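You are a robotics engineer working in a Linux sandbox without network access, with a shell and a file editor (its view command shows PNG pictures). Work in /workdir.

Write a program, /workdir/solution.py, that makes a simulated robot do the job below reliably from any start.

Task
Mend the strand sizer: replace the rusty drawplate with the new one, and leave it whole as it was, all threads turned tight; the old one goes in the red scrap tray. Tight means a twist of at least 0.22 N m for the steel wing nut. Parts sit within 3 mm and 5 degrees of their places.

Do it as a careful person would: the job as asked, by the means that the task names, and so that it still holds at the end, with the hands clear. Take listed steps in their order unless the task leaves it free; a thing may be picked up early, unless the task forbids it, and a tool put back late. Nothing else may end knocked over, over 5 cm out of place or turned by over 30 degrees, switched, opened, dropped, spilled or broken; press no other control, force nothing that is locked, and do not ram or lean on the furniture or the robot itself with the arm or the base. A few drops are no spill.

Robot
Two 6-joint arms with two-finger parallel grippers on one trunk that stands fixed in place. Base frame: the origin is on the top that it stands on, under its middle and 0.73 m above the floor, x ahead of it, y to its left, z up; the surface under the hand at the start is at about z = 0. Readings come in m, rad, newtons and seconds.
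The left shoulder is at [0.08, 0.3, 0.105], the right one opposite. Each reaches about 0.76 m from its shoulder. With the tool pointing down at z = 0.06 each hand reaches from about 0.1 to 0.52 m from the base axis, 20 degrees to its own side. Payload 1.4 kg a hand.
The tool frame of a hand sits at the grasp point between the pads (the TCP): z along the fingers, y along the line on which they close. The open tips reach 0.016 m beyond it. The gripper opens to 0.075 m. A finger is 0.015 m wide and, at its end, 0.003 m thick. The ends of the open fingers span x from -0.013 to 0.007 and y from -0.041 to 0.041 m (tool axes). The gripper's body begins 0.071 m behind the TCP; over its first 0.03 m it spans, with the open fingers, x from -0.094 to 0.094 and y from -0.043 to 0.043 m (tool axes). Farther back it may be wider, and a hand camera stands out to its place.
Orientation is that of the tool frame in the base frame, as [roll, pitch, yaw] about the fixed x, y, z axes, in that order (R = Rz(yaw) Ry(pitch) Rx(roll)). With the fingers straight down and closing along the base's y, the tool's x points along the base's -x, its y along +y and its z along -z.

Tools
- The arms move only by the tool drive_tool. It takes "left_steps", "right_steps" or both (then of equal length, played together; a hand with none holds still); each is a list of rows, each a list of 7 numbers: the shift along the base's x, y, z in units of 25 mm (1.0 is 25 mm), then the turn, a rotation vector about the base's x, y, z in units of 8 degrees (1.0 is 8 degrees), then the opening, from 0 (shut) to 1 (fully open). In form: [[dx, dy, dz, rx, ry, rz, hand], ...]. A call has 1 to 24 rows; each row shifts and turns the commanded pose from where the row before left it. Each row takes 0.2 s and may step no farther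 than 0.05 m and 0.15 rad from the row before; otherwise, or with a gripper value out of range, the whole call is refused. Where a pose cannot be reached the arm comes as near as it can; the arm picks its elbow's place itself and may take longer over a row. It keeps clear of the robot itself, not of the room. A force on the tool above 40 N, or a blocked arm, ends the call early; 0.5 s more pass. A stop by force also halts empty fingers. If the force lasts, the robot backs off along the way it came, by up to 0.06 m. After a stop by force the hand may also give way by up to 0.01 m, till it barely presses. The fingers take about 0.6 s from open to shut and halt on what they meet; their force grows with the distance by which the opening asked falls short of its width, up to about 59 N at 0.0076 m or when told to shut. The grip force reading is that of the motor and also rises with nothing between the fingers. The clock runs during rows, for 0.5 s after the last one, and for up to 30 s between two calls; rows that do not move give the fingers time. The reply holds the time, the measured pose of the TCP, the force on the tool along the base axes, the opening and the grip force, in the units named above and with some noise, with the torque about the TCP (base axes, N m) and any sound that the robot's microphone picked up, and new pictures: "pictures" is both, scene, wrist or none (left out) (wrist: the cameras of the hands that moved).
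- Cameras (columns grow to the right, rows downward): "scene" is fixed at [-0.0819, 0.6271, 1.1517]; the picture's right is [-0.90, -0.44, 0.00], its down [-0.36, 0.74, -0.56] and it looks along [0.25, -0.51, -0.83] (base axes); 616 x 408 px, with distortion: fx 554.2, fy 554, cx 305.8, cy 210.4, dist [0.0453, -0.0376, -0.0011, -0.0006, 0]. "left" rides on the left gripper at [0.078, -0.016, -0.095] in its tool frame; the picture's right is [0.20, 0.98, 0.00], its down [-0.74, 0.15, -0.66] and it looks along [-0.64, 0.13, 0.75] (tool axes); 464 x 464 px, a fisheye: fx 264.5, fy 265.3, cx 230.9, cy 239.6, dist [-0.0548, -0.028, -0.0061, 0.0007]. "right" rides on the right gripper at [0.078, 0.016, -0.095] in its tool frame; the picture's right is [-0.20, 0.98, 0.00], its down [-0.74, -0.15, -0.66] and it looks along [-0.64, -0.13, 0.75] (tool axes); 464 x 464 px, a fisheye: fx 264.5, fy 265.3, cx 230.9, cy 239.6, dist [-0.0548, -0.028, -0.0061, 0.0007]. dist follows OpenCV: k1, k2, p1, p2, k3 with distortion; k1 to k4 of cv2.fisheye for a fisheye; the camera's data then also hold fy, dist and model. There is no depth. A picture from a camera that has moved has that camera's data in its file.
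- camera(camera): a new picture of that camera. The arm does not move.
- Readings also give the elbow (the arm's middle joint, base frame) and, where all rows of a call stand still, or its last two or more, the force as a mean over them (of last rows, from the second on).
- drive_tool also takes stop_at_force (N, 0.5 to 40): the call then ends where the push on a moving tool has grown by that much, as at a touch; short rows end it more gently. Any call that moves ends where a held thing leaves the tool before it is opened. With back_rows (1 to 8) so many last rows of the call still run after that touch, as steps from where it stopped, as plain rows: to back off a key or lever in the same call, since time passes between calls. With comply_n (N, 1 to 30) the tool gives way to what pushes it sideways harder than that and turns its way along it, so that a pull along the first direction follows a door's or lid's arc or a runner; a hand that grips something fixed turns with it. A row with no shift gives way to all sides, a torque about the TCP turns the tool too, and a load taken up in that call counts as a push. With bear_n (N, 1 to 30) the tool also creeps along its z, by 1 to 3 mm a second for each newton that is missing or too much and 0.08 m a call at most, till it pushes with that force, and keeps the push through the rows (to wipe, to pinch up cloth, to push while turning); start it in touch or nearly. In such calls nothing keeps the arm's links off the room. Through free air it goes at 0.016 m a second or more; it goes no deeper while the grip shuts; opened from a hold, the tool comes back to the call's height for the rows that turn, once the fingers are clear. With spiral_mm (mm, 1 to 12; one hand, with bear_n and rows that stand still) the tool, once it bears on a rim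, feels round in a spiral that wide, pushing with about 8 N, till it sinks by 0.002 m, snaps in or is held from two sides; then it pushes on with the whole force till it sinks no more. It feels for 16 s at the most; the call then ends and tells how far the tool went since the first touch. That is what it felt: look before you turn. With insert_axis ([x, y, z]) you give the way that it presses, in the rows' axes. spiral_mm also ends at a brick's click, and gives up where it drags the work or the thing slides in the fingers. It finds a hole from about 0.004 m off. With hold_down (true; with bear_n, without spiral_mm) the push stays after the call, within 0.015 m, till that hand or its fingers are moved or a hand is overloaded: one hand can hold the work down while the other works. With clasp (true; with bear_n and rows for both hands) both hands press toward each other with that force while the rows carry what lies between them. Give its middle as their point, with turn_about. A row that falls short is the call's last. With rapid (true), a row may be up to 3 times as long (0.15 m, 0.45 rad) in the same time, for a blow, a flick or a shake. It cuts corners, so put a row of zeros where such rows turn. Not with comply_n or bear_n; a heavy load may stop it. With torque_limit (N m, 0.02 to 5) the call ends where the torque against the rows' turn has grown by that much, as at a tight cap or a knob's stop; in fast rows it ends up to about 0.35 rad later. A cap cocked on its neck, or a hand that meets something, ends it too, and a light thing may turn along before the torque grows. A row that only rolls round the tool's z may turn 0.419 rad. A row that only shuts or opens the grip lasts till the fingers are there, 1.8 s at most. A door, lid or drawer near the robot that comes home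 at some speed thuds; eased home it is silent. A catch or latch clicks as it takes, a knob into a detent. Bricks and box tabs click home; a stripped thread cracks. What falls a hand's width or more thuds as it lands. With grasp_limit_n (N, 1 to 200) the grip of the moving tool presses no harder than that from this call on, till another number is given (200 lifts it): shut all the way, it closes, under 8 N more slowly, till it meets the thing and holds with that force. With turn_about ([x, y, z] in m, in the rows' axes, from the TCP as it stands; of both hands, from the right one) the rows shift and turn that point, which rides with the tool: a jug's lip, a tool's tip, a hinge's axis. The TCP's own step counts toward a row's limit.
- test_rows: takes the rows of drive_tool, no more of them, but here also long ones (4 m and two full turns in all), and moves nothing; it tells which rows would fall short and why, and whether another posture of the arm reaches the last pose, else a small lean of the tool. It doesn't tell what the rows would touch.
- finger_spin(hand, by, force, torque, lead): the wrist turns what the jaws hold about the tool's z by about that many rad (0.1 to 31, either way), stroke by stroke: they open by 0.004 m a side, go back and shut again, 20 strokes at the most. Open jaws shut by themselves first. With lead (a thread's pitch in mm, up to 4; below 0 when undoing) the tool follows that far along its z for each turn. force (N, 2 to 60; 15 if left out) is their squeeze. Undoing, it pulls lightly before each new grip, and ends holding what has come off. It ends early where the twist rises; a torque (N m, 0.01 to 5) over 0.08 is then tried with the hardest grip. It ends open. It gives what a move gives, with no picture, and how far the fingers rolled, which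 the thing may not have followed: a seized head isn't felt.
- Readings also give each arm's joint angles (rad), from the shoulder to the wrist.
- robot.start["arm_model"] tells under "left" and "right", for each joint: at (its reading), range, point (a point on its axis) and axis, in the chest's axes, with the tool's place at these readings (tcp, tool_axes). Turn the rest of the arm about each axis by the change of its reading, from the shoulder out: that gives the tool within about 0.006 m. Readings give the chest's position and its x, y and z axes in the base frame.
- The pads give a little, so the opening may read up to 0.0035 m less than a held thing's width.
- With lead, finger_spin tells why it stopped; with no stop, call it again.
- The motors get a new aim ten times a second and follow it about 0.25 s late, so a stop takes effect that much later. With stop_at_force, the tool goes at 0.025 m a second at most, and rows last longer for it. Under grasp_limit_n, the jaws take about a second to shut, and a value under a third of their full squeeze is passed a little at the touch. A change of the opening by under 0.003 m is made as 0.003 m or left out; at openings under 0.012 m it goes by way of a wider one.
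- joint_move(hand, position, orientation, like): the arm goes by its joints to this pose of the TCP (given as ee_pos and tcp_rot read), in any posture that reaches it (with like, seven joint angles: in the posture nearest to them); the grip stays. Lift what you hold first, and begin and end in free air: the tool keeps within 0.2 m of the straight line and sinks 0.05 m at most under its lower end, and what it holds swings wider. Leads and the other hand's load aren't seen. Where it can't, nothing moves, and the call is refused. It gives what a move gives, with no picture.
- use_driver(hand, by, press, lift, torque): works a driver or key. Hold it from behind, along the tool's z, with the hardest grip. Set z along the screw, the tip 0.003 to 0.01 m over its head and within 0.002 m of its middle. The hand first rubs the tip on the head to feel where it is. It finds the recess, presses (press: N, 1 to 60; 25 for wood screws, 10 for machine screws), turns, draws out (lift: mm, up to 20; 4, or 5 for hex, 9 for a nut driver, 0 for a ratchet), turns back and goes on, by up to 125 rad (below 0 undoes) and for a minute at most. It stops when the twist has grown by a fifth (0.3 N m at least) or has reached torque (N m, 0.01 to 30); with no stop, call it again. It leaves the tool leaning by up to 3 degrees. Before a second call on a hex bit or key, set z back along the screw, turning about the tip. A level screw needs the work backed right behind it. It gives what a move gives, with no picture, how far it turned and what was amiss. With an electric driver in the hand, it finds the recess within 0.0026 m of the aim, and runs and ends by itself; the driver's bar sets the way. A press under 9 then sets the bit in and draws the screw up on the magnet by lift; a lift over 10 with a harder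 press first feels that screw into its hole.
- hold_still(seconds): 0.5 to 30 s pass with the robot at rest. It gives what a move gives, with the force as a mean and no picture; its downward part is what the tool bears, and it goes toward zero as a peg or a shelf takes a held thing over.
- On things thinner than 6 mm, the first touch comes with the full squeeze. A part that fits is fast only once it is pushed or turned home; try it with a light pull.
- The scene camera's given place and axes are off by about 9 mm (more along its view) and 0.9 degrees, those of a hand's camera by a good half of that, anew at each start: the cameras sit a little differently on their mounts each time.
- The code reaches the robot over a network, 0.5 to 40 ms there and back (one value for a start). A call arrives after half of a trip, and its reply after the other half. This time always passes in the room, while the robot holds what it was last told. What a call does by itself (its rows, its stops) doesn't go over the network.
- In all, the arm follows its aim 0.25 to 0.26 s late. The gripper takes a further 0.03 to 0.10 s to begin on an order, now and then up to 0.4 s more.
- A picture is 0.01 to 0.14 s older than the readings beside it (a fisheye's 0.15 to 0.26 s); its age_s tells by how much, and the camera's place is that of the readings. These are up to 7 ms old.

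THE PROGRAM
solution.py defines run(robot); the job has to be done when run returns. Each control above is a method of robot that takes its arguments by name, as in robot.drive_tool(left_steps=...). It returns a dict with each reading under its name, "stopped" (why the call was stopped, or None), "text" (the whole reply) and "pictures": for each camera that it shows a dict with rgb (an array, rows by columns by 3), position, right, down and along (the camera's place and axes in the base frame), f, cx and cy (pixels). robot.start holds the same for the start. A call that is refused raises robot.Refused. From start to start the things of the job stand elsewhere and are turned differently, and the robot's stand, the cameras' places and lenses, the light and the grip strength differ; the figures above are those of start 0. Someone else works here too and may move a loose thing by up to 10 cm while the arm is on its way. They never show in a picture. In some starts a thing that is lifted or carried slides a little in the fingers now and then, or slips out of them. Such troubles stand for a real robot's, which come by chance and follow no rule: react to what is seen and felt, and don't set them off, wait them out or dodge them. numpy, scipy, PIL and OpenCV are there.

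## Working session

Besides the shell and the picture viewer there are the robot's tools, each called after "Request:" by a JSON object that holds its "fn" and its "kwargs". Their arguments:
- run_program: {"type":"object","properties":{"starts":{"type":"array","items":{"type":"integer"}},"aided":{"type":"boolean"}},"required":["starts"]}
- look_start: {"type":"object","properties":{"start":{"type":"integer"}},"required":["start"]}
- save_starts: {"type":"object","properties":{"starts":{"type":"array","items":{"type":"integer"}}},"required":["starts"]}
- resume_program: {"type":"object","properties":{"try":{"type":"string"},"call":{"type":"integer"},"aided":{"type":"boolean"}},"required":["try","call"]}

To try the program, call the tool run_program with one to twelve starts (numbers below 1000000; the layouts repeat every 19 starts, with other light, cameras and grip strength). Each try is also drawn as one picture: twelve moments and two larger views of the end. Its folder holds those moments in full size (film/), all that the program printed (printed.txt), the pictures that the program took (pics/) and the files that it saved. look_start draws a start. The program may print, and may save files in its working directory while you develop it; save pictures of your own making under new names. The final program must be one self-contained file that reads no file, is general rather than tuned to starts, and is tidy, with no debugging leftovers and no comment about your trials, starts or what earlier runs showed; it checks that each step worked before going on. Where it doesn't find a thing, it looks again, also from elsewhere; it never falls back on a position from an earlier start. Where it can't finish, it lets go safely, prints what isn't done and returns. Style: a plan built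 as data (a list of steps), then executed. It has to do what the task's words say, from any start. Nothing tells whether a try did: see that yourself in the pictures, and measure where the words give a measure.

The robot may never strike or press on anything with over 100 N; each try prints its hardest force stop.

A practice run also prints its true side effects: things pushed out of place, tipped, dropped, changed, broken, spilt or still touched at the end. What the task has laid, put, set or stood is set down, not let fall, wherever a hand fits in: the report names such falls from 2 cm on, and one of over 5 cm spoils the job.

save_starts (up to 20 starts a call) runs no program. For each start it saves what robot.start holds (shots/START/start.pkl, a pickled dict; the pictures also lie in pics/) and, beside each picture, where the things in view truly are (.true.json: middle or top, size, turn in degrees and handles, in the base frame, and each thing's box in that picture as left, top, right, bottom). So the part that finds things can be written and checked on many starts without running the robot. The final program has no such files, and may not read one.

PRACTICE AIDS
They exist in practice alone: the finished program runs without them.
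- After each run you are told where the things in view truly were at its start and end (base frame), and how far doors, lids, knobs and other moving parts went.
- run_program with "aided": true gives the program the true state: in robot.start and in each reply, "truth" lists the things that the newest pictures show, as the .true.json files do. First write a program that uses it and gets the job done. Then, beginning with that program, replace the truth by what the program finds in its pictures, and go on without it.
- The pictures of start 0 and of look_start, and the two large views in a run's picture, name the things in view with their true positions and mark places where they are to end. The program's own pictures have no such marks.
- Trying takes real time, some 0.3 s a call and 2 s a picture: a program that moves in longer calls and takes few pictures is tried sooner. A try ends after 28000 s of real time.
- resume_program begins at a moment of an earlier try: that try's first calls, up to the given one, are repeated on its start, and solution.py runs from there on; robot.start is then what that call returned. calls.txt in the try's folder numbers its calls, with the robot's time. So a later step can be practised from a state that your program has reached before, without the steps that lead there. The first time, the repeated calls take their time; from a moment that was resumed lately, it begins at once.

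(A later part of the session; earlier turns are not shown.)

```bash
cd /workdir && cat src/b_solids.py src/d_things.py src/head.txt
```

```text
from a_geom import *  # dev


# ---------------------------------------------------------------- solids

# Colours as (log red/green, log blue/green), which shadows hardly change.
TINT = {"grey": (0, 0), "steel": (0, 0), "black": (0, 0), "wood": (0.26, -0.45), "green": (-0.45, -0.30),
        "brass": (0.25, -1.20), "rust": (0.80, -0.55), "red": (1.05, -0.10)}
COLOURS = list(TINT)
TINTS = np.array(list(TINT.values()), float)


class Shape:
    """A rigid thing made of convex pieces, each given by its corners (mm) and its colour."""

    def __init__(self, *pieces):
        self.pieces = pieces
        planes, starts, ends, sides, owner = [], [], [], [], []
        count = 0
        for index, (corners, _) in enumerate(pieces):
            hull = ConvexHull(np.asarray(corners, float) * MM)
            starts.append(sum(map(len, planes)))
            planes.append(np.unique(hull.equations.round(7), axis=0))
            for face, others in enumerate(hull.neighbors):
                for k, other in enumerate(others):
                    normals = hull.equations[[face, other], :3]
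                    if other > face and normals[0] @ normals[1] < 0.99999:
                        ends.append(np.delete(hull.simplices[face], k) + count)
                        sides.append(normals)
                        owner.append(index)
            count += len(corners)
        self.corners = np.vstack([corners for corners, _ in pieces]) * MM
        self.planes, self.starts = np.vstack(planes), np.array(starts)
        self.ends, self.sides, self.owner = np.array(ends), np.array(sides), np.array(owner)
        self.sharp = (self.sides[:, 0] * self.sides[:, 1]).sum(1) < 0.6
        self.colour = np.array([COLOURS.index(colour) for _, colour in pieces])

    def cast(self, eye, rays):
        """How far each ray goes before it meets the shape, and the piece that it meets."""
        slope = rays @ self.planes[:, :3].T
        reach = -(self.planes[:, :3] @ eye + self.planes[:, 3]) / np.where(abs(slope) < 1e-9, 1e-9, slope)
        enter = np.maximum.reduceat(np.where(slope < 0, reach, -np.inf), self.starts, axis=1)
        leave = np.minimum.reduceat(np.where(slope >= 0, reach, np.inf), self.starts, axis=1)
        depth = np.where((enter < leave) & (enter > 0), enter, np.inf)
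        return depth.min(1), depth.argmin(1)

    def holds(self, points, depth=0.0):
        """Which points are inside the shape, at least this deep."""
        return (np.maximum.reduceat(points @ self.planes[:, :3].T + self.planes[:, 3], self.starts, axis=1) < -depth).any(1)

    def outline(self, eye, spacing, most):
        """Sample the edges that face the eye, at least `spacing` rad apart: edge numbers and shares along them."""
        a, b = self.corners[self.ends[:, 0]], self.corners[self.ends[:, 1]]
        facing = (self.sides * (eye - a)[:, None]).sum(2) > 0
        drawn = np.flatnonzero((facing[:, 0] != facing[:, 1]) | (self.sharp & facing[:, 0]))
        seen = np.linalg.norm(unit(a - eye) - unit(b - eye), axis=1)[drawn]
        counts = np.ceil(seen / max(spacing, seen.sum() / most) - 0.25).astype(int)
        edges = np.repeat(drawn, counts)
        order = np.arange(len(edges)) - np.repeat(np.cumsum(counts) - counts, counts)
        return edges, (order + 0.5) / np.repeat(counts, counts)


def box(xs, ys, zs):
    return [(x, y, z) for x in xs for y in ys for z in zs]


def drum(radius, zs, y=0.0, sides=16):
    angles = np.arange(sides) * 2 * np.pi / sides
    return [(radius * np.cos(a), y + radius * np.sin(a), z) for z in zs for a in angles]


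def both(size):
    return -size, size
from c_view import *  # dev


# ---------------------------------------------------------------- the things of the job (mm)
# The sizer's frame serves as the room's: its origin is on the bench under the sizer's middle, y runs along the
# clamp bar to the left, z up. A loose part's origin is the middle of its underside.

STUD_Y, STUD_TOP, POST_TOP, THREAD_TOP, PITCH = 74 * MM, 125 * MM, 80 * MM, 117.5 * MM, 1.25 * MM
TIP = 15.5 * MM


def chamfered(x, y, z, cut):
    return box(both(x), both(y - cut), (z,)) + box(both(x - cut), both(y), (z,))


def placed(pieces, place):
    return [(carry(place, np.array(corners) * MM) / MM, colour) for corners, colour in pieces]


FRAME = [(box(both(44.8), both(124.9), (1.5, 22.2)), "wood")]
FRAME += [(box(both(16.8), (47 * s, 91.7 * s), (22.2, 80)), "wood") for s in (-1, 1)]
STUDS = [(drum(4, (80, 122), 74 * s, 12) + drum(2.7, (125,), 74 * s, 12), "steel") for s in (-1, 1)]
BAR = [(box(both(17), both(91.9), (0, 16)), "green")]
COLLAR = [(drum(11, (0, 14.2)), "brass")]
WING = [(8, 3.4), (10.9, 2.9), (17.2, 5.7), (24.5, 16.2), (21.3, 22.9), (13.7, 20.7), (8, 10)]
NUT = [(drum(9.45, (0, 11.3)), "steel")]
NUT += [([(r * s, y, z) for r, z in WING for y in both(1.5)], "steel") for s in (-1, 1)]
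OLD_PLATE, NEW_PLATE = ([(box(both(1.5), both(55), (0, 55)), colour)] for colour in ("rust", "steel"))
# A plate's holes lie in this strip, and grow wider toward its y.
HOLES = np.array(box([0], np.arange(-40, 41), np.arange(23, 33))) * MM
# Standing on wood, the new plate mirrors it: only its top edge stands out.
NEW_PLATE_STANDING = Shape((box(both(1.5), both(55), (54.9, 55)), "grey"), (box(both(1.5), both(55), (0, 54.9)), "wood"))
RACK = [(box(both(24.9), both(75), (0, 5)), "wood")]
RACK += [(box((2 * s, 13.8 * s), both(57.7), (5, 20.5)), "wood") for s in (-1, 1)]
RACKED = pose(EZ * 6 * MM)
TRAY = [(box(both(58), both(83), (0, 4)), "red")]
TRAY += [(box((57 * s, 60 * s), both(84), (0, 30)), "red") for s in (-1, 1)]
TRAY += [(box(both(60), (82 * s, 85 * s), (0, 30)), "red") for s in (-1, 1)]
TRAY_HULL = [(chamfered(57.7, 83, 1, 7) + chamfered(60.1, 84.6, 28, 7), "red")]
# The leaflet stands like a tent. It is given a berth at its ends, and more at its ridge, where the wrist passes.
LEAFLET_FOOT = np.array([96.5, 210]) * MM
LEAFLET = [(box(both(max(96.5 - 0.36 * z, 55)), both(235 + z / 5), (z, z + 30)), "grey") for z in range(0, 270, 30)]
ROBOT = [(drum(48, (0, 70)), "black"), (drum(26, (70, 600)), "black")]
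ROBOT += [(box((15, 105), (255 * s, 345 * s), (0, 240)), "black") for s in (-1, 1)]
ROBOT += [(box((22, 98), (198 * s, 402 * s), (0, 5)), "black") for s in (-1, 1)]

# A finger's cross-sections in the tool's frame: z, x from, x to, y from, y to.
FINGER = np.array([(15.4, -6.7, 5.1, 0, 2.9), (-10.7, -29.2, 5.1, 0.6, 7.35), (-54.4, -61.6, 5.5, 3.6, 25.1)])
PALM = Shape((box((-90, 15), both(75), (-130, -50)), "black"))


def finger_cuts(gap, side, sections=FINGER):
    return [box((a, b), side * (gap / MM / 2 + np.array([c, d])), (z,)) for z, a, b, c, d in sections]


def fingers(gap):
    cuts = [finger_cuts(gap, side) for side in (-1, 1)]
    return Shape(*[(finger[k] + finger[k + 1], "black") for finger in cuts for k in (0, 1)])


def finger_edges(gap):
    """Points along the edges of the fingers' ends."""
    return np.vstack([np.linspace(*finger_cuts(gap, side)[:2], 20).reshape(-1, 3) for side in (-1, 1)]) * MM


def hand_points(gap):
    """Points all over the hand, in the tool's frame: the fingers with a wide berth, its body, wrist and camera."""
    points = []
    for t in np.linspace(0, 1, 9):
        ys = gap / MM / 2 + np.array([3.6 * t, 2.9 + 24 * t])
        points += box(np.linspace(-6.7 - 87.3 * t, 5.3, 2 + int(4 * t)), (*ys, *-ys), (15.4 - 81.4 * t,))
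    points += box(np.linspace(-94, 7, 6), np.linspace(-50, 50, 6), (-66,))
    points += box((-94, -44, 7), (-50, 0, 50), np.arange(-100, -230, -30))
    points += box((35, 62, 92), (-30, 0, 30), (-82, -115))
    return np.array(points) * MM


class Thing:
    """Something on the bench: its shape, how it looks, and its pose if that is known."""

    def __init__(self, name, pieces, place=None, looks=None):
        self.name, self.pieces, self.place = name, pieces, place
        self.shape, self.looks, self.colour = Shape(*pieces), Shape(*(looks or pieces)), pieces[0][1]
        self.low, self.high = (np.array([edge(corners, axis=0) for corners, _ in pieces]) * MM for edge in (np.min, np.max))
        self.size, self.middle = self.high.max(0) - self.low.min(0), (self.high.max(0) + self.low.min(0)) / 2
        # A nut mirrors what is round it and has thin wings: less of it shows, and only at the right turn.
        self.likeness, self.wobble = (0.42, np.arange(-20, 21, 10) * DEG) if pieces is NUT else (0.6, [0])

    def distance(self, points):
        """How far points are from the boxes round the thing's pieces."""
        inside = carry(inv(self.place), points)[..., None, :]
        return np.linalg.norm(inside - inside.clip(self.low, self.high), axis=-1).min(-1)

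    def doubt(self, place, shift, turn, rise, tip=0.2 * DEG):
        """The doubt of a pose on a level top, in the thing's own frame."""
        return moved_doubt(pose(self.middle, inv(place)), spread(np.array([shift, shift, rise]), np.array([tip, tip, turn])))

    def laid(self, turn):
        """The pose in which the thing, turned like this, touches a level top with its middle over the origin."""
        corners = carry(pose(turn=turn), self.shape.corners - self.middle)
        return pose(-EZ * corners[:, 2].min(), turn) @ pose(-self.middle)


class Grasp:
    """The tool's pose in a part's frame, and the part's width there.

    A makeshift grasp only serves to set up a part that lies turned as `lay` tells.
    """

    def __init__(self, tool, width, makeshift=0.0, spare=21 * MM, lay=np.eye(3)):
        self.tool, self.width, self.makeshift, self.lay = tool, width, makeshift, lay
        self.opening = min(width + spare, 0.075)


class Part(Thing):
    """A part that belongs at `home`, sinks to `seat` by its weight, and is free once its underside is above `entry`.

    `rests` are the ways in which it can lie: a turn, and after how many degrees round the vertical it looks the same.
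    `pinches` are for a part that lies anyhow: the line on which the fingers close, a point on it, the width there,
    and how far the fingertips go beyond that line.
    """

    def __init__(self, name, pieces, bores, home, entry, grasps, rests, pinches):
        super().__init__(name, pieces, pose(home), pieces + bores)
        self.home, self.entry, self.grasps, self.rests, self.pinches = pose(home), entry, grasps, rests, pinches
        self.seat, self.mounted, self.fell, self.last_known, self.tried = self.home, True, False, self.home[:3, 3], []
        self.round, self.thin = self.size.max() < 0.06, self.size.min() < 0.005
        corners = self.shape.corners
        self.points = np.linspace(corners, corners * (1, -1, 1), 1 if self.round else 15).reshape(-1, 3)

    def lowest(self, place):
        return carry(place, self.shape.corners)[:, 2].min()

    def off_seat(self):
        """How far the part is from its seat, whichever way round it is."""
        middle = np.linalg.norm(carry(self.place, self.middle) - carry(self.seat, self.middle))
        turn = slant(self.place) if self.round else max(slant(self.place), abs(self.place[1, 0]))
        return middle + turn * self.size.max() / 2

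    def makeshifts(self):
        """Grasps from above for the part as it lies."""
        down = -self.place[2, :3]
        for rank, (across, at, width, deepest) in enumerate(self.pinches):
            along = unit(down - across * (across @ down))
            for way, pitch, short in product((-1, 1), (0, -15, 15, -30, 30, -40, 40), np.linspace(0, max(deepest, 2), 4)):
                z = rot(across * pitch * DEG) @ along
                tool = pose(at + z * ((deepest - short) * MM - TIP), np.column_stack([np.cross(way * across, z), way * across, z]))
                if z @ down > 0.72 and not self.shape.holds(carry(tool, finger_edges((width + 1) * MM))).any():
                    for spare in (21, 9):
                        cost = 2 + 0.6 * rank + 0.01 * abs(pitch) + 0.3 * short + 0.04 * (21 - spare)
                        yield Grasp(tool, width * MM, cost, spare * MM, self.place[:3, :3])


def grasps_across(hold, width):
    """Grasps across a long part: at its middle or a little aside, upright or leaning along it."""
    return [Grasp(downward((0, -way * aside * MM, hold), way * np.pi / 2, lean * DEG, way * np.pi / 2), width)
            for way in (-1, 1) for aside in (0, 15) for lean in (-10, -5, 0, 5, 10, 15)]


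def nut(name, y):
    grasps = [Grasp(downward(EZ * 19.5 * MM, yaw), 19 * MM) for yaw in (0, np.pi)]
    rests = [(np.eye(3), 180), (rot(EX * 121 * DEG), 360)]
    rests += [(rot(EX * 90 * DEG) @ rot(EZ * roll * DEG), 360) for roll in (-19, 0, 19)]
    pinches = [(EZ, EZ * 5.6 * MM, 11.3, -0.5), (EY, EZ * 5.6 * MM, 19, 2), (EX, EZ * 16.2 * MM, 49, 8)]
    part = Part(name, NUT, [(drum(4.1, (-0.1, 11.4)), "black")], (0, y, 110 * MM), STUD_TOP, grasps, rests, pinches)
    part.place, part.seat = part.home @ spin(np.pi / 2), pose((0, y, THREAD_TOP))
    return part


def collar(name, y):
    grasps = [Grasp(downward(EZ * 18.5 * MM, yaw * DEG), 21.4 * MM) for yaw in range(0, 360, 30)]
    rests = [(np.eye(3), 1), (rot(EX * 90 * DEG), 180)]
    pinches = [(EZ, EZ * 7.1 * MM, 14.2, -0.5), (EX, EZ * 7.1 * MM, 21.4, 6)]
    return Part(name, COLLAR, [], (0, y, 96 * MM), STUD_TOP, grasps, rests, pinches)


def bar(name):
    bores = [(drum(4.7, (-0.1, 16.1), y), "black") for y in both(74)]
    rests = [(np.eye(3), 180), (rot(EY * 90 * DEG), 180)]
    pinches = [(across, np.array([0, y, 8]) * MM, width, depth)
               for y in (0, -30, 30) for across, width, depth in ((EX, 34, 5), (EZ, 16, 0))]
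    return Part(name, BAR, bores, (0, 0, POST_TOP), STUD_TOP, grasps_across(19.5 * MM, 34 * MM), rests, pinches)


def plate(name, pieces, asides):
    rests = [(np.eye(3), 180), (rot(EY * 90 * DEG), 180)]
    pinches = [(EZ, np.array([0, y, 27.5]) * MM, 55, 4.5) for y in asides]
    return Part(name, pieces, [], (0, 0, 24.3 * MM), POST_TOP, grasps_across(50 * MM, 3 * MM), rests, pinches)
"""Mend the strand sizer: swap its rusty drawplate for the new one, and put the old one in the scrap tray.

The job is the list PLAN at the end of this file. Things are found by fitting simple solids to the edges in the
hand cameras' pictures. The sizer serves as a landmark, from which each arm learns how far off its readings are.
"""
```

```bash
cd /workdir && cat src/f_bench.py
```

```text
from e_arm import *  # dev


# ---------------------------------------------------------------- what is known of the bench

def on_top(shift, turn, rise=0.3 * MM):
    """The doubt of a thing that stands on a level top."""
    return spread(np.array([shift, shift, rise]), np.array([0.2 * DEG, 0.2 * DEG, turn]))


def at_cells(cells, points):
    """The values of a map of the bench under these points."""
    index = np.round((points[..., :2] + SPAN) / CELL).astype(int).clip(0, len(cells) - 1)
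    return cells[index[..., 1], index[..., 0]]


def plain_cells(view):
    """The cells that show nothing but the bench's plain top, and those that show the brighter paper of the leaflet."""
    level, tinted = cv2.GaussianBlur(view.rgb.mean(2), (0, 0), 1.0), np.linalg.norm(view.tint, axis=2)
    near = view.overhead(level * (tinted < 0.13))[np.linalg.norm(GRID, axis=2) < 0.2]
    if (near > 60).sum() < 200:
        return np.zeros((2, *GRID.shape[:2]), bool)
    level /= np.median(near[near > 60])
    ripple = cv2.morphologyEx(level, cv2.MORPH_GRADIENT, np.ones((3, 3), np.uint8))
    masks = (tinted < 0.13) & (level > 0.6) & (level < 1.3) & (ripple < 0.14), (tinted < 0.25) & (level > 1.2)
    close = np.linalg.norm(GRID - view.pose[:3, 3], axis=2) < 2.2 * view.pose[2, 3]
    bare, paper = (view.overhead(mask.astype(np.uint8)) * close for mask in masks)
    return cv2.morphologyEx(bare, cv2.MORPH_OPEN, np.ones((9, 9), np.uint8)) > 0, paper > 0


def patches(view, mask, height):
    """The patches of a mask, laid on a level plane: the middle, the long axis (as y) and the sides of each."""
    flat = cv2.morphologyEx(view.overhead(mask, height), cv2.MORPH_CLOSE, np.ones((3, 3), np.uint8))
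    for contour in cv2.findContours(flat, cv2.RETR_EXTERNAL, cv2.CHAIN_APPROX_SIMPLE)[0]:
        middle, sides, angle = cv2.minAreaRect(contour)
        yaw = wrap(angle * DEG + (sides[0] > sides[1]) * np.pi / 2, np.pi)
        yield pose([*(np.array(middle) * CELL - SPAN), 0]) @ spin(yaw), (np.sort(sides) + 1) * CELL


def match(view, shape, seen, doubt, others, wide):
    """Fit a shape near a pose in the camera's frame. On a small shape, edges are sought close by only."""
    reaches = (8, 5, 3, 2, 1.5) if np.ptp(shape.corners, axis=0).max() > 0.06 else (4, 3, 2, 1.5)
    return Fit(view, shape, seen @ search([(view, seen, others)], shape, doubt) if wide else seen, doubt, others, reaches)


def sighting(view, shape, place, doubt, others, wide=False):
    """Fit a shape near a pose on the bench. The fit's `found` is the pose at which it is seen."""
    seen = inv(view.pose) @ place
    doubt = doubt + moved_doubt(inv(seen), view.doubt)
    fit = match(view, shape, seen, doubt, view.among(others), wide)
    fit.found = view.pose @ fit.place
    return fit


def best_of(fits, least):
    good = (fit for fit in fits if fit.match >= least and fit.firm >= least / 2 and fit.count >= 15)
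    return max(good, key=lambda fit: fit.match, default=None)


def spot(view, shape, colour, height, size, others=(), least=0.6):
    """Look for a shape anywhere in a picture, starting from the patches of a colour that have about this size."""
    guesses = [(abs(np.log(sides / size)).sum(), place) for place, sides in patches(view, view.coloured(colour), height)
               if 0.45 * size[1] < sides[1] < 1.6 * size[1] + 0.02 and 0.4 * size[0] < sides[0] < 2.5 * size[0] + 0.02
               and not any(other.colour == colour and other.distance(place[:3, 3]) < 8 * MM for other in others)]
    return best_of((sighting(view, shape, place, on_top(4 * MM + 0.05 * size[1], 6 * DEG), others, wide=True)
                    for _, place in sorted(guesses, key=lambda guess: guess[0])[:3]), least)


class Bench:
    """Where the things are, in the sizer's frame, and which cells of the bench were seen bare."""

    def __init__(self):
        self.sizer, self.robot = Thing("sizer", FRAME + STUDS), Thing("robot", ROBOT, pose())
        self.tray, self.rack = Thing("scrap tray", TRAY, looks=TRAY_HULL), Thing("plate rack", RACK)
        self.leaflet = Thing("leaflet", LEAFLET)
        parts = [nut("right wing nut", -STUD_Y), nut("left wing nut", STUD_Y), collar("right collar", -STUD_Y),
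                 collar("left collar", STUD_Y), bar("clamp bar"), plate("rusty plate", OLD_PLATE, (0, -25, 25)),
                 plate("new plate", NEW_PLATE, (-38, 38, 0))]
        self.parts = {part.name: part for part in parts}
        self.new = self.parts["new plate"]
        self.new.place, self.new.mounted, self.racked = None, False, True
        self.bare, self.shunned = np.zeros(GRID.shape[:2], bool), []

    def things(self, *but):
        things = [self.sizer, self.tray, self.rack, self.leaflet, *self.parts.values()] if self.sizer.place is not None else []
        return [thing for thing in things if thing.place is not None and thing not in but]

    def forget(self, part):
        """From now on, a part's place is not known. Tells the one that it had."""
        place, part.place, part.mounted = part.place, None, False
        part.last_known = carry(place, part.middle)
        self.racked &= part is not self.new
        return place

    def landmark(self):
        """The sizer with the parts on it that cannot turn, as one shape, and all other things."""
        fixed = [part for part in self.parts.values() if part.mounted and part.pieces is not NUT]
        pieces = [piece for part in fixed for piece in placed(part.pieces, part.place)]
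        return Shape(*self.sizer.pieces, *pieces), self.things(self.sizer, *fixed)

    def clearances(self, points, *but):
        """How close each point comes to the things on the bench."""
        return np.min([thing.distance(points) for thing in [self.robot, *self.things()] if thing not in but], axis=0)

    def clearance(self, points, *but):
        return self.clearances(points, *but).min()

    def charted(self):
        """The cells of which it is known what stands there."""
        near = [thing.distance(GRID + EZ * thing.low[0, 2]) < 30 * MM for thing in self.things() if thing.place[2, 3] < 0.01]
        return np.any([cv2.dilate(self.bare.astype(np.uint8), np.ones((5, 5), np.uint8)), *near], axis=0)

    def elbow_room(self, reserved):
        """How far each cell is from all that is not bare bench, or too close to a loose part."""
        free = self.bare & (self.robot.distance(GRID) > 15 * MM)
        for at in self.shunned:
            free &= np.linalg.norm(GRID - at, axis=2) > 0.03
        for thing in self.things() + reserved:
            if thing.place[2, 3] < 0.01:
                free &= thing.distance(GRID) > (30 * MM if isinstance(thing, Part) else 5 * MM)
        return cv2.distanceTransform(free.astype(np.uint8), cv2.DIST_L2, 5) * CELL

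    # ---- seeing

    @staticmethod
    def know_fingers(arm, view):
        """Learn from the fingers in a picture how the camera sits on the hand."""
        hand, doubt = arm.expect(arm.hand_at)
        fit = match(view, fingers(arm.gap), hand, doubt, [(PALM, hand)], np.trace(doubt[:3, :3]) > (2 * MM) ** 2)
        if fit.match > 0.6:
            arm.learn(arm.hand_at, fit)

    def look(self, arm, just_gripped=False):
        """Take a hand picture, and learn from it where the hand is and how it holds its load."""
        view = arm.picture()
        if arm.gap > 0.07:
            self.know_fingers(arm, view)
        view.blinds = [(fingers(arm.gap), arm.hand), (PALM, arm.hand)]
        view.pose, view.doubt = arm.expect(arm.camera_at)
        if arm.load:
            self.feel_plate(arm, view, just_gripped) if arm.load.thin else self.feel(arm, view)
            view.blinds.append((arm.load.shape, arm.hand @ arm.held))
        if self.sizer.place is not None:
            self.locate(arm, view)
            self.bare |= plain_cells(view)[0]
        return view

    def locate(self, arm, view):
        shape, others = self.landmark()
        unsure = np.trace(view.doubt[:3, :3]) > (4 * MM) ** 2
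        for wide in (True,) if unsure else (False, True):
            fit = sighting(view, shape, pose(), spread(0.5 * MM, 0.2 * DEG), others, wide)
            view.located = fit.match > 0.6 and fit.count > 80
            if view.located:
                arm.learn(lambda state: inv(arm.camera_at(state)), fit)
                view.pose, view.doubt = arm.expect(arm.camera_at)
            if view.located or len(fit.outline.points) < 100:
                return

    def feel(self, arm, view):
        """See how the load sits in the fingers: as it did, or a little aside, or else slid down and swung."""
        part, seen = arm.load, arm.hand @ arm.held
        others = view.among(self.things())
        for slid, (along, down, swing) in enumerate([(0.7, 0.25, 0.7), (1.5, 0.5, 1), (1.5, 4, 6)]):
            doubt = spread(np.array([along, 0.4, down]) * MM, np.array([0.5, swing, 4 if part.round else 0.7]) * DEG)
            doubt = moved_doubt(pose(turn=inv(arm.held)), doubt)
            fit = best_of((match(view, part.shape, seen @ spin(turn), doubt, others, slid) for turn in part.wobble),
                          part.likeness)
            view.felt = fit is not None and (slid or np.linalg.norm((fit.place - seen)[:3, 3]) < 1.6 * MM)
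            if view.felt:
                arm.held = inv(arm.hand) @ fit.place
                return

    def feel_plate(self, arm, view, just_gripped):
        """A held plate shows only its edge, and a slide looks much like a shift sideways. So the first picture tells
        how it sits between the pads, and later on it can only have slid or swung in its own plane."""
        shape, others = self.looks(arm.load, arm.tool @ arm.held), view.among(self.things())

        def fit(shift, turn, wide, swing=0):
            held = pose(turn=rot(EY * swing * DEG)) @ arm.held
            doubt = moved_doubt(inv(held), spread(np.array(shift) * MM, np.array(turn) * DEG))
            return match(view, shape, arm.hand @ held, doubt, others, wide)

        if just_gripped:
            least, fits = 50, [fit((1.5, 0.6, 0.3), (0.8, 0.5, 0.8), True)]
        else:
            still = fit((0.3, 0.05, 0.3), (0.08, 0.3, 0.08), False)
            least, swings = max(1.7 * still.count, 90), (0, -18, 18, -36, 36) if still.match < 0.6 else ()
            fits = [fit((1.5, 0.05, 4), (0.08, 6, 0.08), True, swing) for swing in swings]
        best = max(fits, key=lambda fit: fit.count, default=None)
        view.felt = (0 if just_gripped else still.count, [fit.count for fit in fits])  # dev
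        if best and best.count > least:
            arm.held = inv(arm.hand) @ best.place

    def find_leaflet(self, views):
        """Find the foot of the standing leaflet: a strip of paper with bare bench before it and at its ends."""
        tally = sum(paper * 1.0 - bare for bare, paper in map(plain_cells, views)).clip(-1, 1).astype(np.float32)
        best, (depth, width) = 1.2, LEAFLET_FOOT
        reach = np.arange(-104, 105) * CELL
        for yaw in np.arange(0, 360, 3) * DEG:
            x, y, _ = np.moveaxis(carry(spin(-yaw), np.stack(np.meshgrid(reach, reach, [0]), -1)[:, :, 0]), -1, 0)
            foot = (abs(y) < width) & (abs(x - 0.02) < 0.02)
            rim = (abs(y) < width + 0.03) & (abs(x - 0.005) < 0.035) & ~foot
            score = cv2.filter2D(tally, -1, foot / foot.sum() - rim / rim.sum(), borderType=cv2.BORDER_CONSTANT)
            if score.max() > best:
                best = score.max()
                self.leaflet.place = pose(GRID.reshape(-1, 3)[score.argmax()]) @ spin(yaw) @ pose(EX * depth)

    def looks(self, thing, place):
        return NEW_PLATE_STANDING if thing is self.new and abs(place[2, 0]) < 0.3 else thing.looks

    def outfit(self, thing):
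        """What to look for to find a thing, and what else is about: the rack and its plate count as one."""
        if self.racked and thing in (self.rack, self.new):
            return self.rack, Shape(*RACK, *placed(NEW_PLATE_STANDING.pieces, RACKED)), self.things(self.rack, self.new)
        return thing, self.looks(thing, thing.place), self.things(thing)

    def note(self, thing, fit):
        if fit:
            thing.place = upright(fit.found) if slant(fit.found) < 3 * DEG else fit.found
            if thing.pieces is NUT and abs(thing.lowest(thing.place)) < 6 * MM:
                # A nut hardly shows how far off it is, but it lies on the bench.
                ray = carry(thing.place, thing.middle) - fit.outline.view.pose[:3, 3]
                thing.place = shifted(thing.place, -ray * thing.lowest(thing.place) / ray[2])
            if self.racked and thing is self.rack:
                turned = self.new.place is not None and self.new.place[:3, 0] @ thing.place[:3, 0] < 0
                self.new.place = thing.place @ RACKED @ spin(np.pi * turned)
        return fit is not None

    def follow(self, view, thing):
        """Look for a thing about where it was."""
        thing, shape, others = self.outfit(thing)
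        for wide in (False, True):
            doubt = thing.doubt(thing.place, *((8 * MM, 6 * DEG, 3 * MM) if wide else (2 * MM, 2 * DEG, MM)))
            fits = (sighting(view, shape, thing.place @ spin(turn), doubt, others, wide) for turn in thing.wobble)
            if self.note(thing, best_of(fits, thing.likeness)):
                return True
        return False

    def find(self, views, thing):
        """Look for a thing anywhere in some pictures."""
        thing, shape, others = self.outfit(thing)
        fits = (spot(view, shape, thing.colour, 0.6 * thing.size[2], np.sort(thing.size[:2]), others, 0.4) for view in views)
        fits = [fit for fit in fits if fit and fit.match > 0.6 and fit.count > 90]
        return self.note(thing, max(fits, key=lambda fit: fit.firm * fit.match * fit.count, default=None))

    def seated(self, view, part, seat, play=0.5 * MM):
        """Whether a part is seen to sit in a seat, which leaves it some play along its length."""
        doubt, shape = spread([0.5 * MM, play, 2 * MM], np.array([1.5, 1.5, 1]) * DEG), self.looks(part, seat)
        fits = [sighting(view, shape if part.thin else part.shape, seat, doubt, self.things(part), wide) for wide in (False, True)]
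        fits = [fit for fit in fits if fit.match > 0.7 and fit.count > 25
                and (abs(carry(inv(seat) @ fit.found, part.points) - part.points) < (3 * MM, 2 * MM + 3 * play, 3 * MM)).all()]
        return self.note(part, max(fits, key=lambda fit: fit.match, default=None))

    def follow_nut(self, view, part, turns=range(0, 180, 10)):
        """See how a nut stands on its stud."""
        doubt = on_top(0.3 * MM, 5 * DEG, 2 * MM)
        fit = best_of((sighting(view, part.shape, part.place @ spin(turn * DEG), doubt, self.things(part)) for turn in turns), part.likeness)
        if fit:
            part.place = pose([*part.home[:2, 3], fit.found[2, 3]], upright(fit.found))
        return fit is not None

    # ---- looking for a part that has slipped or was moved

    def expected(self, view):
        """What each second pixel should show: the point, how far it is, and its colour (-1 for the bench)."""
        pixels = np.stack(np.meshgrid(*[np.arange(0, count, 2.0) for count in view.size]), axis=-1)
        rays, things = view.rays(pixels.reshape(-1, 2)), view.among([self.robot, *self.things()])
        depth, colour = np.hstack([cast(things, some) for some in np.array_split(rays, 12)])
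        ways = rays @ view.pose[:3, :3].T
        floor = view.pose[2, 3] / np.maximum(-ways[:, 2], 1e-3)
        colour, depth = np.where(floor < depth, -1, colour), np.minimum(depth, floor)
        colour[~view.shows(pixels).ravel() | (-ways[:, 2] < 0.55)] = COLOURS.index("black")
        return [values.reshape(pixels.shape[:2] + values.shape[1:])
                for values in (view.pose[:3, 3] + ways * depth[:, None], depth, colour)]

    def oddities(self, view, part):
        """Where a picture shows something that could be this part, and no known thing: areas and points."""
        points, depth, colour = self.expected(view)

        def within(codes, margin):
            return cv2.erode(np.isin(colour, codes).astype(np.uint8), np.ones((margin, margin), np.uint8))

        others = [COLOURS.index(name) for name in ("wood", "green", "red") if name != part.colour]
        if part.colour == "steel":
            grey = cv2.erode((np.linalg.norm(view.tint, axis=2) < 0.2).astype(np.uint8), np.ones((3, 3), np.uint8))
            edges = cv2.morphologyEx(np.log(view.smooth.mean(2) + 20), cv2.MORPH_GRADIENT, np.ones((3, 3), np.uint8))
            odd = grey[::2, ::2] * (((edges[::2, ::2] - 0.09) / 0.1).clip(0, 1) * within([-1], 5) + within(others, 3))
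            odd *= (colour != -1) | at_cells(self.charted(), points)
        else:
            odd = view.coloured(part.colour)[::2, ::2] * within([-1, *others], 3)
        area = odd * (2 * depth / view.focal[0]) ** 2 * (abs(points) < 0.45).all(-1)
        points, area, found = points[area > 0], area[area > 0], []
        while len(area) and len(found) < 3:
            seeds = points[::1 + len(points) // 300]
            near = np.linalg.norm((seeds[:, None] - points)[..., :2], axis=2) < 0.6 * part.size.max()
            near = near[(near @ area).argmax()]
            middle = np.average(points[near], 0, area[near])
            found.append((area[near].sum(), np.r_[middle[:2], np.median(points[near, 2])]))
            points, area = points[~near], area[~near]
        return [(size, at) for size, at in found if size > (8 * MM) ** 2]

    def tops(self, at, reach):
        """The heights of the level tops near a point on which something could lie."""
        around = at + np.array(box(*[(-reach, 0, reach)] * 2, [0]))
        heights = np.zeros(len(around))
        for thing in self.things(self.leaflet):
            inside = carry(inv(thing.place), around)[:, None, :2]
            under = ((inside > thing.low[:, :2]) & (inside < thing.high[:, :2])).all(2)
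            under &= (thing.high - thing.low)[:, :2].min(1) > 10 * MM
            heights = np.maximum(heights, (under * (thing.high[:, 2] + thing.place[2, 3])).max(1) * (thing.place[2, 2] > 0.99))
        return np.unique(heights.round(3))

    def guesses(self, part, at):
        """The poses in which a part could lie near a point."""
        return [pose([*at[:2], height]) @ spin(yaw * DEG) @ part.laid(turn)
                for height in self.tops(at, 0.08 * part.size.max() + 2 * MM)
                for turn, period in part.rests for yaw in range(0, period, 12)]

    def possible(self, part, place):
        """Whether a part at this pose would not be sunk into the bench or into another thing."""
        points = carry(place, part.points)
        sunk = [thing.shape.holds(carry(inv(thing.place), points), 3 * MM) for thing in self.things(part, self.leaflet)]
        return part.lowest(place) > -6 * MM and np.any(sunk, axis=0).mean() < 0.15

    def identify(self, views, part, guesses):
        """Find out from close pictures whether a part lies near one of these poses."""
        step = max(part.size.max() / 40, MM)
        others = [thing for thing in self.things(part) if thing.distance(guesses[0][:3, 3]) < part.size.max()]
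        shifts, ranking = np.array(box(*[np.arange(-10, 11) * step] * 2, [0])), []
        for guess in guesses if views else ():
            places = np.tile(guess, (len(shifts), 1, 1))
            places[:, :3, 3] += shifts
            lines = [Outline(view, part.looks, inv(view.pose) @ guess, view.among(others), 150) for view in views]
            score = sum((likeness(line, inv(line.view.pose) @ places, 1.5 * step / MM)
                         for line in lines if len(line.points) > 20), np.zeros(len(places))) / len(views)
            ranking.append((score.max(), places[score.argmax()]))
        best, found = 0, None
        for score, place in sorted(ranking, key=lambda guess: -guess[0])[:6 if part.round else 4]:
            if not part.round:
                sights = [(view, inv(view.pose) @ place, view.among(others)) for view in views]
                place = place @ search(sights, part.looks, part.doubt(place, 2 * step, 5 * DEG, 3 * step, 9 * DEG), 7, 600)
            doubt = part.doubt(place, 1.5 * MM, 5 * DEG, MM, 2 * DEG)
            fits = [sighting(view, part.looks, place, doubt, self.things(part)) for view in views]
            seen = np.mean([min(fit.match, 3 * fit.firm) for fit in fits if len(fit.outline.points) > 20] or 0)
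            print('      guess', round(score, 2), np.round([(fit.match, fit.firm, fit.count) for fit in fits], 2).tolist(), (place[:3, 3] / MM).round(), np.degrees(np.arccos(place[2, 2].clip(-1, 1))).round()) if DEBUG else 0  # dev
            fit = max(fits, key=lambda fit: fit.match * fit.count)
            if seen > 0.3 + 0.25 * part.likeness and seen + score > best and self.possible(part, fit.found):
                best, found = seen + score, fit
        self.last = best, found  # dev
        if self.note(part, found) and part.thin:
            self.tell_ends(views, part)
        return found is not None

    @staticmethod
    def tell_ends(views, plate):
        """See from the holes in a plate's face which way round it lies."""
        lopsided = 0
        for view in views:
            pits = cv2.morphologyEx(np.log(view.smooth.mean(2) + 8), cv2.MORPH_BLACKHAT, np.ones((13, 13), np.uint8))
            lopsided += view.sample(pits, view.project(carry(inv(view.pose) @ plate.place, HOLES))) ** 2 @ HOLES[:, 1]
        print('      lopsided', lopsided)  # dev
        plate.place = plate.place @ spin(np.pi * (lopsided < 0))
DEBUG = False  # dev
```

```bash
cd /workdir && for f in solution.py build.py dev.py drops.py tmp/stub.py tmp/stub0.py tmp/grasps.py show.sh stats.py ed.py; do echo "=== $f"; cat $f; done; ls runs | tail -30
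```

```text
=== solution.py
import sys,os; sys.path.insert(0,'/workdir'); sys.path.insert(0,'/workdir/tmp')
import dev
from dev import *
def rows_of(arm,aims):
    rows,at=[],arm.aim
    for aim in aims:
        step=np.r_[aim[:3,3]-at[:3,3],rotvec(aim@inv(at))];at=aim
        rows.append([*(step[:3]/.025),*(step[3:]/(8*DEG)),1.0])
    return rows
def extra(job,R):
    job.withdraw()
    L,Rt=job.arms
    for arm,goals in ((Rt,[Rt.at_polar(.12,.05,.113,-107*DEG),Rt.at_polar(.04,.05,.113,-107*DEG)]),(Rt,[Rt.at_polar(.12,.05,.2,-107*DEG),Rt.at_polar(.04,.05,.2,-107*DEG)]),
                      (L,[L.at_polar(.1,-78*DEG,.47,-88*DEG),L.at_polar(.04,-78*DEG,.47,-88*DEG)])):
        r=R.test_rows(**{arm.side+'_steps':rows_of(arm,[arm.aim_for(g) for g in goals])})
        print({k:v for k,v in r.items() if not k.startswith(('left_','right_'))})
    bar=job.bench.parts['clamp bar'];top=carry(bar.place,bar.middle)+EZ*.008
    arm=Rt;tool=arm.at_polar(top[2]+TIP,*arm.polar(pose(top))[:2],30*DEG)
    job.travel(arm,shifted(tool,EZ*.03));arm.open(0);job.bench.look(arm)
    job.lower(arm,tool)
    print(st(arm))
    r=arm.move(arm.tool,shifted(arm.tool,EX*-.03),stride=.005,bear_n=6)
    print(r,arm.reply['text'],st(arm))
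    arm.move(shifted(arm.tool,EZ*.04));print(st(arm));job.bench.look(arm)
def run(robot):
    dev.run_steps(robot,8,9,ck='030_start146',extra=extra)
=== build.py
"""concatenate src/*.py into solution.py"""
import glob,sys
HEAD=open('src/head.txt').read()
parts=[]
for f in sorted(glob.glob('src/[a-z]_*.py')):
    parts.append(''.join(l for l in open(f) if not l.rstrip().endswith('# dev')).strip('\n')+'\n')
open(sys.argv[1] if len(sys.argv)>1 else 'solution.py','w').write(HEAD+'\n'+'\n\n'.join(parts))
=== dev.py
"""dev harness: runs PLAN steps with checkpoints, logs and overlays"""
from dv import *
import os, traceback, g_job, f_bench, c_view
from g_job import *
SKIP=('left_','right_','chest','clock','right joints','left joints','stops so','taken')
class Rec:
    def __init__(s,robot,n0=0): s.robot=robot;s.start=robot.start;s.Refused=robot.Refused;s.log=[('start',{},robot.start)];s.truth=robot.start.get('truth');s.n=n0;s.clock=0
    def __getattr__(s,n):
        def f(**k):
            r=getattr(s.robot,n)(**k);s.n+=1;s.log.append((n,k,{a:b for a,b in r.items() if a!='pictures' or KEEP}));s.clock=r.get('clock',s.clock)
            if r.get('truth'): s.truth=r['truth']
            ex=[l for l in r['text'].split('\n') if l and not l.startswith(SKIP)]
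            if ex and n!='camera': print('   !',s.n,[e[:95] for e in ex])
            return r
        return f
KEEP=False
G=dict(R=None,fits=[],view=None,job=None,origin=None)
_fit=Fit.__init__
def fit_init(self,view,*a,**k):
    _fit(self,view,*a,**k);self.view=view;G['fits'].append(self)
Fit.__init__=fit_init
def flush():
    v=G['view']
    if v is None: return
    im=canvas(v,2);best={}
    for f in G['fits']:
        if f.view is v and hasattr(f,'good'):
            k=len(f.outline.view.size)*0+f.nplanes
            if k not in best or f.match>=best[k].match: best[k]=f
    for f in best.values(): drawfit(im,f)
    cv2.imwrite(f'v{v.n:04d}.jpg',label(im,f'{v.n} '+' '.join(f'{f.match:.2f}/{f.count}' for f in best.values())))
    G['fits']=[];G['view']=None
def fit_init2(self,view,shape,*a,**k):
    self.nplanes=len(shape.planes);fit_init(self,view,shape,*a,**k)
Fit.__init__=fit_init2
_pic=Arm.picture
def picture(self):
    flush();r=self.robot.camera(camera=self.side)['pictures'][self.side];v=View(r);v.n=G['R'].n;G['view']=v;v.shot=r;return v
Arm.picture=picture
_sv=Mover.scene_view
def scene_view(self):
    flush();v=_sv(self);v.n=G['R'].n;G['view']=v;return v
Mover.scene_view=scene_view
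_look=Bench.look
def look(self,arm,**k):
    t0=arm.tool;h0=arm.held;v=_look(self,arm,**k)
    s=f'  look {v.n} {arm.side} tool {arm.tool[:3,3]*1000} located {getattr(v,"located",None)} jump {np.r_[(arm.tool-t0)[:3,3]*1000,np.degrees(rotvec(arm.tool@inv(t0)))]}'
    if arm.load: s+=f'\n       felt {getattr(v,"felt",None)} held {arm.held[:3,3]*1000} change {mmdeg(six_of(inv(h0)@arm.held))} at {mmdeg(six_of(arm.tool@arm.held))}'
    print(s);truth()
    os.makedirs('views',exist_ok=True)
    pickle.dump(dict(shot=v.shot,pose=v.pose,doubt=v.doubt,hand=arm.hand,gap=arm.gap,side=arm.side,load=arm.load and arm.load.name,held=arm.held,
        places={t.name:t.place for t in self.things()},mounted={p.name:p.mounted for p in self.parts.values()},truth=G['R'].truth,origin=G['origin']),open(f'views/{v.n:04d}.pkl','wb'))
    return v
Bench.look=look
def truth():
    R=G['R']
    if not R.truth: return
    if G['origin'] is None:
        c=[t['centre'] for t in R.truth if t['name']=='green clamp bar']
        if c: G['origin']=np.array([c[0][0],c[0][1],0])
    if G['origin'] is None: return
    now={(t['name'][-9:],*np.round((np.array(t['centre'])-G['origin'])*1000).astype(int).tolist(),t['yaw'],t['tilt']) for t in R.truth if 'centre' in t}
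    seen=G.setdefault('seen',set());new=now-seen;seen|=now
    if new: print('       truth',sorted(new))
def traced(cls,name,show=lambda s,a,r:''):
    old=getattr(cls,name);static=isinstance(cls.__dict__[name],staticmethod)
    def f(self,*a,**k):
        r=old(*a,**k) if static else old(self,*a,**k)
        if G['R']: print(f'  {name} #{G["R"].n} t={G["R"].clock}',show(self,a,r))
        return r
    setattr(cls,name,f)
def st(arm): return f'tool {arm.tool[:3,3]*1000} roll {np.degrees(arm.polar(arm.tool)[2]):.0f} lag {(arm.reading-arm.aim)[:3,3]*1000} F {arm.force} Tz {arm.torque[2]:.2f} gap {arm.gap*1000:.1f}'
traced(Handler,'choose',lambda s,a,r:f'{a[0].name} {r[0].side} {r[1].tool[:3,3]*1000} w {r[1].width*1000:.0f}/{r[1].opening*1000:.0f} makeshift {r[1].makeshift:.2f} lean {np.degrees(slant(a[0].place@r[1].tool)):.0f} roll {np.degrees(r[0].polar(a[0].place@r[1].tool)[2]):.0f}')
traced(Handler,'parking',lambda s,a,r:f'{a[1].name} {mmdeg(six_of(r))}')
traced(Handler,'lower',lambda s,a,r:f'above {r*1000:.1f} '+st(a[0]))
traced(Handler,'lift',lambda s,a,r:st(a[0]))
traced(Mover,'go',lambda s,a,r:st(a[0]))
traced(Job,'stroke',lambda s,a,r:f'{r} z {a[1].place[2,3]*1000:.1f} '+st(a[0]))
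traced(Job,'comes_off',lambda s,a,r:f'{r} '+st(a[0]))
traced(Job,'tighten',lambda s,a,r:st(a[0]))
traced(Arm,'settle',lambda s,a,r:f'miss {apart(s.eased(a[0])[0],s.tool,.06)*1000:.1f} '+st(s))
for nm in ('follow','find','follow_nut','seated'): traced(Bench,nm,lambda s,a,r:f'{a[1].name} {r} '+(f'{mmdeg(six_of(a[1].place))}' if a[1].place is not None else ''))
def where(p): return f'{p.place[:3,3]*1000} tilt {np.degrees(np.arccos(p.place[2,2].clip(-1,1))):.0f}' if p.place is not None else None
traced(Bench,'identify',lambda s,a,r:f'{a[1].name} near {a[2][0][:3,3]*1000} {r} merit {s.last[0]:.2f} {where(a[1])}')
traced(Bench,'oddities',lambda s,a,r:f'view {getattr(a[0],"n",0)} '+' '.join(f'{m*1e6:.0f}@{(p*1000).round()}' for m,p in r))
traced(Handler,'release',lambda s,a,r:st(a[0]))
traced(Handler,'square_up',lambda s,a,r:st(a[0]))
traced(Handler,'grip',lambda s,a,r:st(a[0]))
def save(job,name):
    rs=[(a,a.robot,a.reply) for a in job.arms];R=job.robot;job.robot=None
    for a,_,r in rs: a.robot=None;a.reply={k:v for k,v in r.items() if k!='pictures'}
    pickle.dump((job,R.n,G['origin']),open(name,'wb'));job.robot=R
    for a,_,r in rs: a.robot=R;a.reply=r
def load(name,robot):
    job,n,G['origin']=pickle.load(open(name,'rb'));R=Rec(robot,n);job.robot=R
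    fresh=Bench();job.bench.__dict__.setdefault('shunned',[])
    for a in job.arms: a.__dict__.setdefault('halted',False)
    for old,new in zip([job.bench.sizer,job.bench.robot,job.bench.tray,job.bench.rack,job.bench.leaflet,*job.bench.parts.values()],[fresh.sizer,fresh.robot,fresh.tray,fresh.rack,fresh.leaflet,*fresh.parts.values()]):
        keep={k:v for k,v in old.__dict__.items() if k in('place','mounted')};old.__dict__.update(new.__dict__);old.__dict__.update(keep)
    for a in job.arms: a.robot=R
    return job,R
def run_steps(robot,first=0,last=99,ck=None,extra=None,before=None):
    sys.stdout=open('out.txt','w',buffering=1);t0=time.time()
    if ck: job,R=load(f'/workdir/runs/{ck}/ck{first}.pkl',robot)
    else: R=Rec(robot);job=None
    G['R']=R;truth()
    try:
        job=job or Job(R)
        if extra: extra(job,R)
        else:
          for i,(step,name) in list(enumerate(PLAN))[first:last]:
            print(f'== {i} {step} {name} call {R.n} t={R.clock} real {time.time()-t0:.0f}')
            if before: before(job,i)
            if not job.attempt(getattr(job,step),*([job.bench.parts[name]] if name else [])):
                print('GAVE UP',i,step,name,file=sys.__stdout__);print('GAVE UP')
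                job.attempt(job.let_go);break
            if before: before(job,-1)
            save(job,f'ck{i+1}.pkl')
    except Exception as e:
        traceback.print_exc(file=sys.stdout);print('FAILED',repr(e),file=sys.__stdout__)
    finally:
        flush();print('real',time.time()-t0,'cpu',time.process_time());pickle.dump(R.log,open('log.pkl','wb'));sys.stdout=sys.__stdout__
        if job and before: before(job,-1)
        if job: save(job,'end.pkl')
=== drops.py
"""dev: let parts go in mid air or on their side, and let the plan recover"""
import dev
from dev import *
def hook(schedule,seed):
    """schedule: {step index: 'drop'|'tip'}"""
    rng=np.random.default_rng(seed)
    def before(job,i):
        for a in job.arms: a.__dict__.pop('drive',None)
        for k in ('stance','set_down'): job.__dict__.pop(k,None)
        kind=schedule.get(i)
        if kind=='drop':
            for arm in job.arms:
                def drive(aims,grips=None,arm=arm,**k):
                    if arm.load and np.linalg.norm((aims[-1]-arm.aim)[:2,3])>.03:
                        for a in job.arms: a.__dict__.pop('drive',None)
                        row=int(rng.integers(0,max(1,len(aims)-1)));aims=aims[:row+1]+aims[row:row+1]*6
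                        grips=[arm.grip]*row+[(arm.grasp.width+.012)/.075]*3+[0]*4
                        print('LET GO',arm.load.name,'row',row)
                    return Arm.drive(arm,aims,grips,**k)
                arm.drive=drive
        if kind=='tip':
            name=PLAN[i][1]
            def set_down(arm,place):
                del job.set_down
                part=arm.load;base=place@inv(arm.held);lean=(78 if name=='clamp bar' else 70)*DEG
                opts=[]
                for s in (-1,1):
                  for h in (.012,.02,.03,.045):
                    t=shifted(base,EZ*h)@pose(turn=rot(EX*s*lean));pts=swept([t],arm.gap+.02)
                    if pts[:,2].min()>.002 and job.bench.clearance(pts,part)>.01 and arm.strain(t)<.01: opts.append((h,t));break
                if not opts: print('NO TIP');return Handler.set_down(job,arm,place)
                t=min(opts,key=lambda o:o[0])[1]
                print('TIP',name,t[2,3]);arm.move(shifted(t,EZ*.02),t);arm.load=None;arm.open(arm.grasp.width+.012,arm.grasp.width+.02)
                clear=shifted(arm.tool,t[:3,2]*(-.04,-.04,0)+EZ*.003);arm.move(clear,shifted(clear,EZ*.02),shifted(levelled(clear),EZ*.045));arm.load=part;arm.open(0,0)
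            job.set_down=set_down
    return before
=== tmp/stub.py
import sys,os; sys.path.insert(0,'/workdir'); sys.path.insert(0,'/workdir/tmp')
import dev, drops
S={134:(7,),135:(7,11),136:(7,9),137:(1,7),140:(7,12),141:(2,8),142:(3,10),144:(12,),146:(5,),148:(6,),163:(7,),165:(7,)}
def run(robot):
    s=int(os.getcwd().split('start')[-1])
    dev.run_steps(robot,0,99,before=drops.hook({k:'drop' for k in S[s]},s))
=== tmp/stub0.py
import sys,os; sys.path.insert(0,'/workdir'); sys.path.insert(0,'/workdir/tmp')
import dev
def run(robot):
    dev.run_steps(robot,0,99)
=== tmp/grasps.py
import sys;sys.path.insert(0,'/workdir')
import dev
from dev import *
class Dummy:
    start={};Refused=Exception
def job_of(x,places,mounted):
    job,R=dev.load(x['dir']+'/end.pkl',Dummy());b=job.bench
    for t in [b.sizer,b.tray,b.rack,b.leaflet,*b.parts.values()]: t.place=places.get(t.name)
    for p in b.parts.values(): p.mounted=mounted[p.name]
    for a in job.arms: a.load=None
    return job
def kinematic(job):
    for a in job.arms:
        def drive(aims,grips=None,a=a,**k):
            for aim in aims:
                q=a.chain.inverse(aim,a.angles)
                if q is None or a.chain.leeway(q)<0: print('UNREACHABLE ROW',end=' ');continue
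                if abs(q-a.angles).max()>.6: print('JUMP',np.degrees(q-a.angles).round(),end=' ')
                a.angles=q;a.aim=a.reading=aim;a.path.append(a.tool)
        a.drive=drive;a.path=[];a.aim=a.reading
dev.G['R']=None
def cases(*ends):
    for f in ('nut','bar'):
        for x,P,places,mounted in pickle.load(open(f'/workdir/tmp/poses_{f}.pkl','rb')):
            if x['part'].endswith(ends):
                job=job_of(x,places,mounted);part=job.bench.parts[x['part']];part.place,part.mounted=P,False
                yield x,job,part
if __name__=='__main__':
  for x,job,part in cases(*sys.argv[1:]):
    t0=time.time();P=part.place
    print(x['s'],x['part'][:7],(carry(P,part.middle)*1000).round(),f'tilt {np.degrees(np.arccos(P[2,2].clip(-1,1))):.0f}',end=' ')
    try:
        arm,g=job.choose(part,job.freed(part));T=P@g.tool
        print(arm.side,f'w {g.width*1000:.0f}/{g.opening*1000:.0f} ms {g.makeshift:.2f} lean {np.degrees(slant(T)):.0f} roll {np.degrees(arm.polar(T)[2]):.0f} strain {np.degrees(arm.strain(T)):.0f}',end=' ')
        if g.makeshift and part.size[0]>.01:
            kinematic(job);job.travel(arm,shifted(T,job.above(part,P,T)));arm.move(T);arm.gap=g.width
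            held=inv(g.tool);part.place=None;arm.load,arm.grasp,arm.held=part,g,held;job.draw_up(arm);arm.path=[]
            Q=job.parking(arm,part,g,held);T=Q@g.tool;job.travel(arm,shifted(levelled(T),EZ*.03));arm.move(shifted(T,EZ*.015))
            print(f'rows {len(arm.path)} top {max(t[2,3] for t in arm.path)*1000:.0f} clear {job.bench.clearance(swept(arm.path,arm.gap,part,held),part)*1000:.0f}',end=' ')
            print(f'-> {(Q[:3,3]*1000).round()} tilt {np.degrees(np.arccos(Q[2,2].clip(-1,1))):.0f} lean {np.degrees(slant(T)):.0f} roll {np.degrees(arm.polar(T)[2]):.0f} r {arm.polar(T)[1]:.2f}',end=' ')
    except Trouble as e: print('TROUBLE',e,end=' ')
    print(f'{time.time()-t0:.1f}s')
=== show.sh
#!/bin/bash
# show.sh rundir [from-pattern [to-pattern]]
sed -n "/${2:-==}/,/${3:-^real}/p" runs/$1/out.txt | grep -v 'File\|\^\^\|~~~' | sed "s/[\"']stopped in row \([0-9]*\) [^:]*: the force on the tool changed.*/touch \1/; s/  */ /g; s/\[ /[/g; s/ \]/]/g" | cut -c1-190
=== stats.py
import sys,re,glob,numpy as np
for d in sorted(glob.glob(f'runs/{sys.argv[1]}_start*')):
    L=open(d+'/out.txt').read().split('\n');step='';out=[]
    nl=nf=0
    for i,l in enumerate(L):
        if l.startswith('=='): step=' '.join(l.split()[1:5])[:24]
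        if l.strip().startswith('look'):
            n=l.split()[1];nl+=1;nf+='located False' in l
        if 'felt' in l:
            ch=np.array(re.search(r'change \[([^\]]*)\]',l).group(1).split(),float)
            f=l.split()[1]
            if f!='True' or abs(ch[:3]).max()>1.3 or abs(ch[3:5]).max()>1.5: out.append(f'   {step} #{n} felt {f} {ch}')
        if re.match(r'\s*(follow|follow_nut|seated) #',l) and 'False' in l: out.append(f'   {step} '+' '.join(l.split()[:7]))
    print(d,'looks',nl,'unlocated',nf);print('\n'.join(out))
=== ed.py
def sub(p,a,b):
    p=p if '/' in p or p.endswith('.py') else {'a':'src/a_geom.py','b':'src/b_solids.py','c':'src/c_view.py','d':'src/d_things.py','e':'src/e_arm.py','f':'src/f_bench.py','g':'src/g_job.py'}[p]
    s=open(p).read();assert s.count(a)==1,(p,s.count(a),a);open(p,'w').write(s.replace(a,b))
def cut(p,a,b,new):
    """replace from marker a up to (not including) marker b"""
    p=p if '/' in p or p.endswith('.py') else {'a':'src/a_geom.py','b':'src/b_solids.py','c':'src/c_view.py','d':'src/d_things.py','e':'src/e_arm.py','f':'src/f_bench.py','g':'src/g_job.py'}[p]
    s=open(p).read();assert s.count(a)==1,(p,s.count(a),a);i=s.index(a);j=s.index(b,i+1) if b else len(s);open(p,'w').write(s[:i]+new+s[j:])
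026_start121
026_start122
026_start125
027_start113
027_start120
027_start121
027_start122
027_start126
027_start127
027_start128
027_start129
027_start130
027_start131
027_start132
027_start133
028_start126
029_start113
030_start134
030_start135
030_start136
030_start137
030_start140
030_start141
030_start142
030_start144
030_start146
030_start148
030_start163
030_start165
031_start146
```

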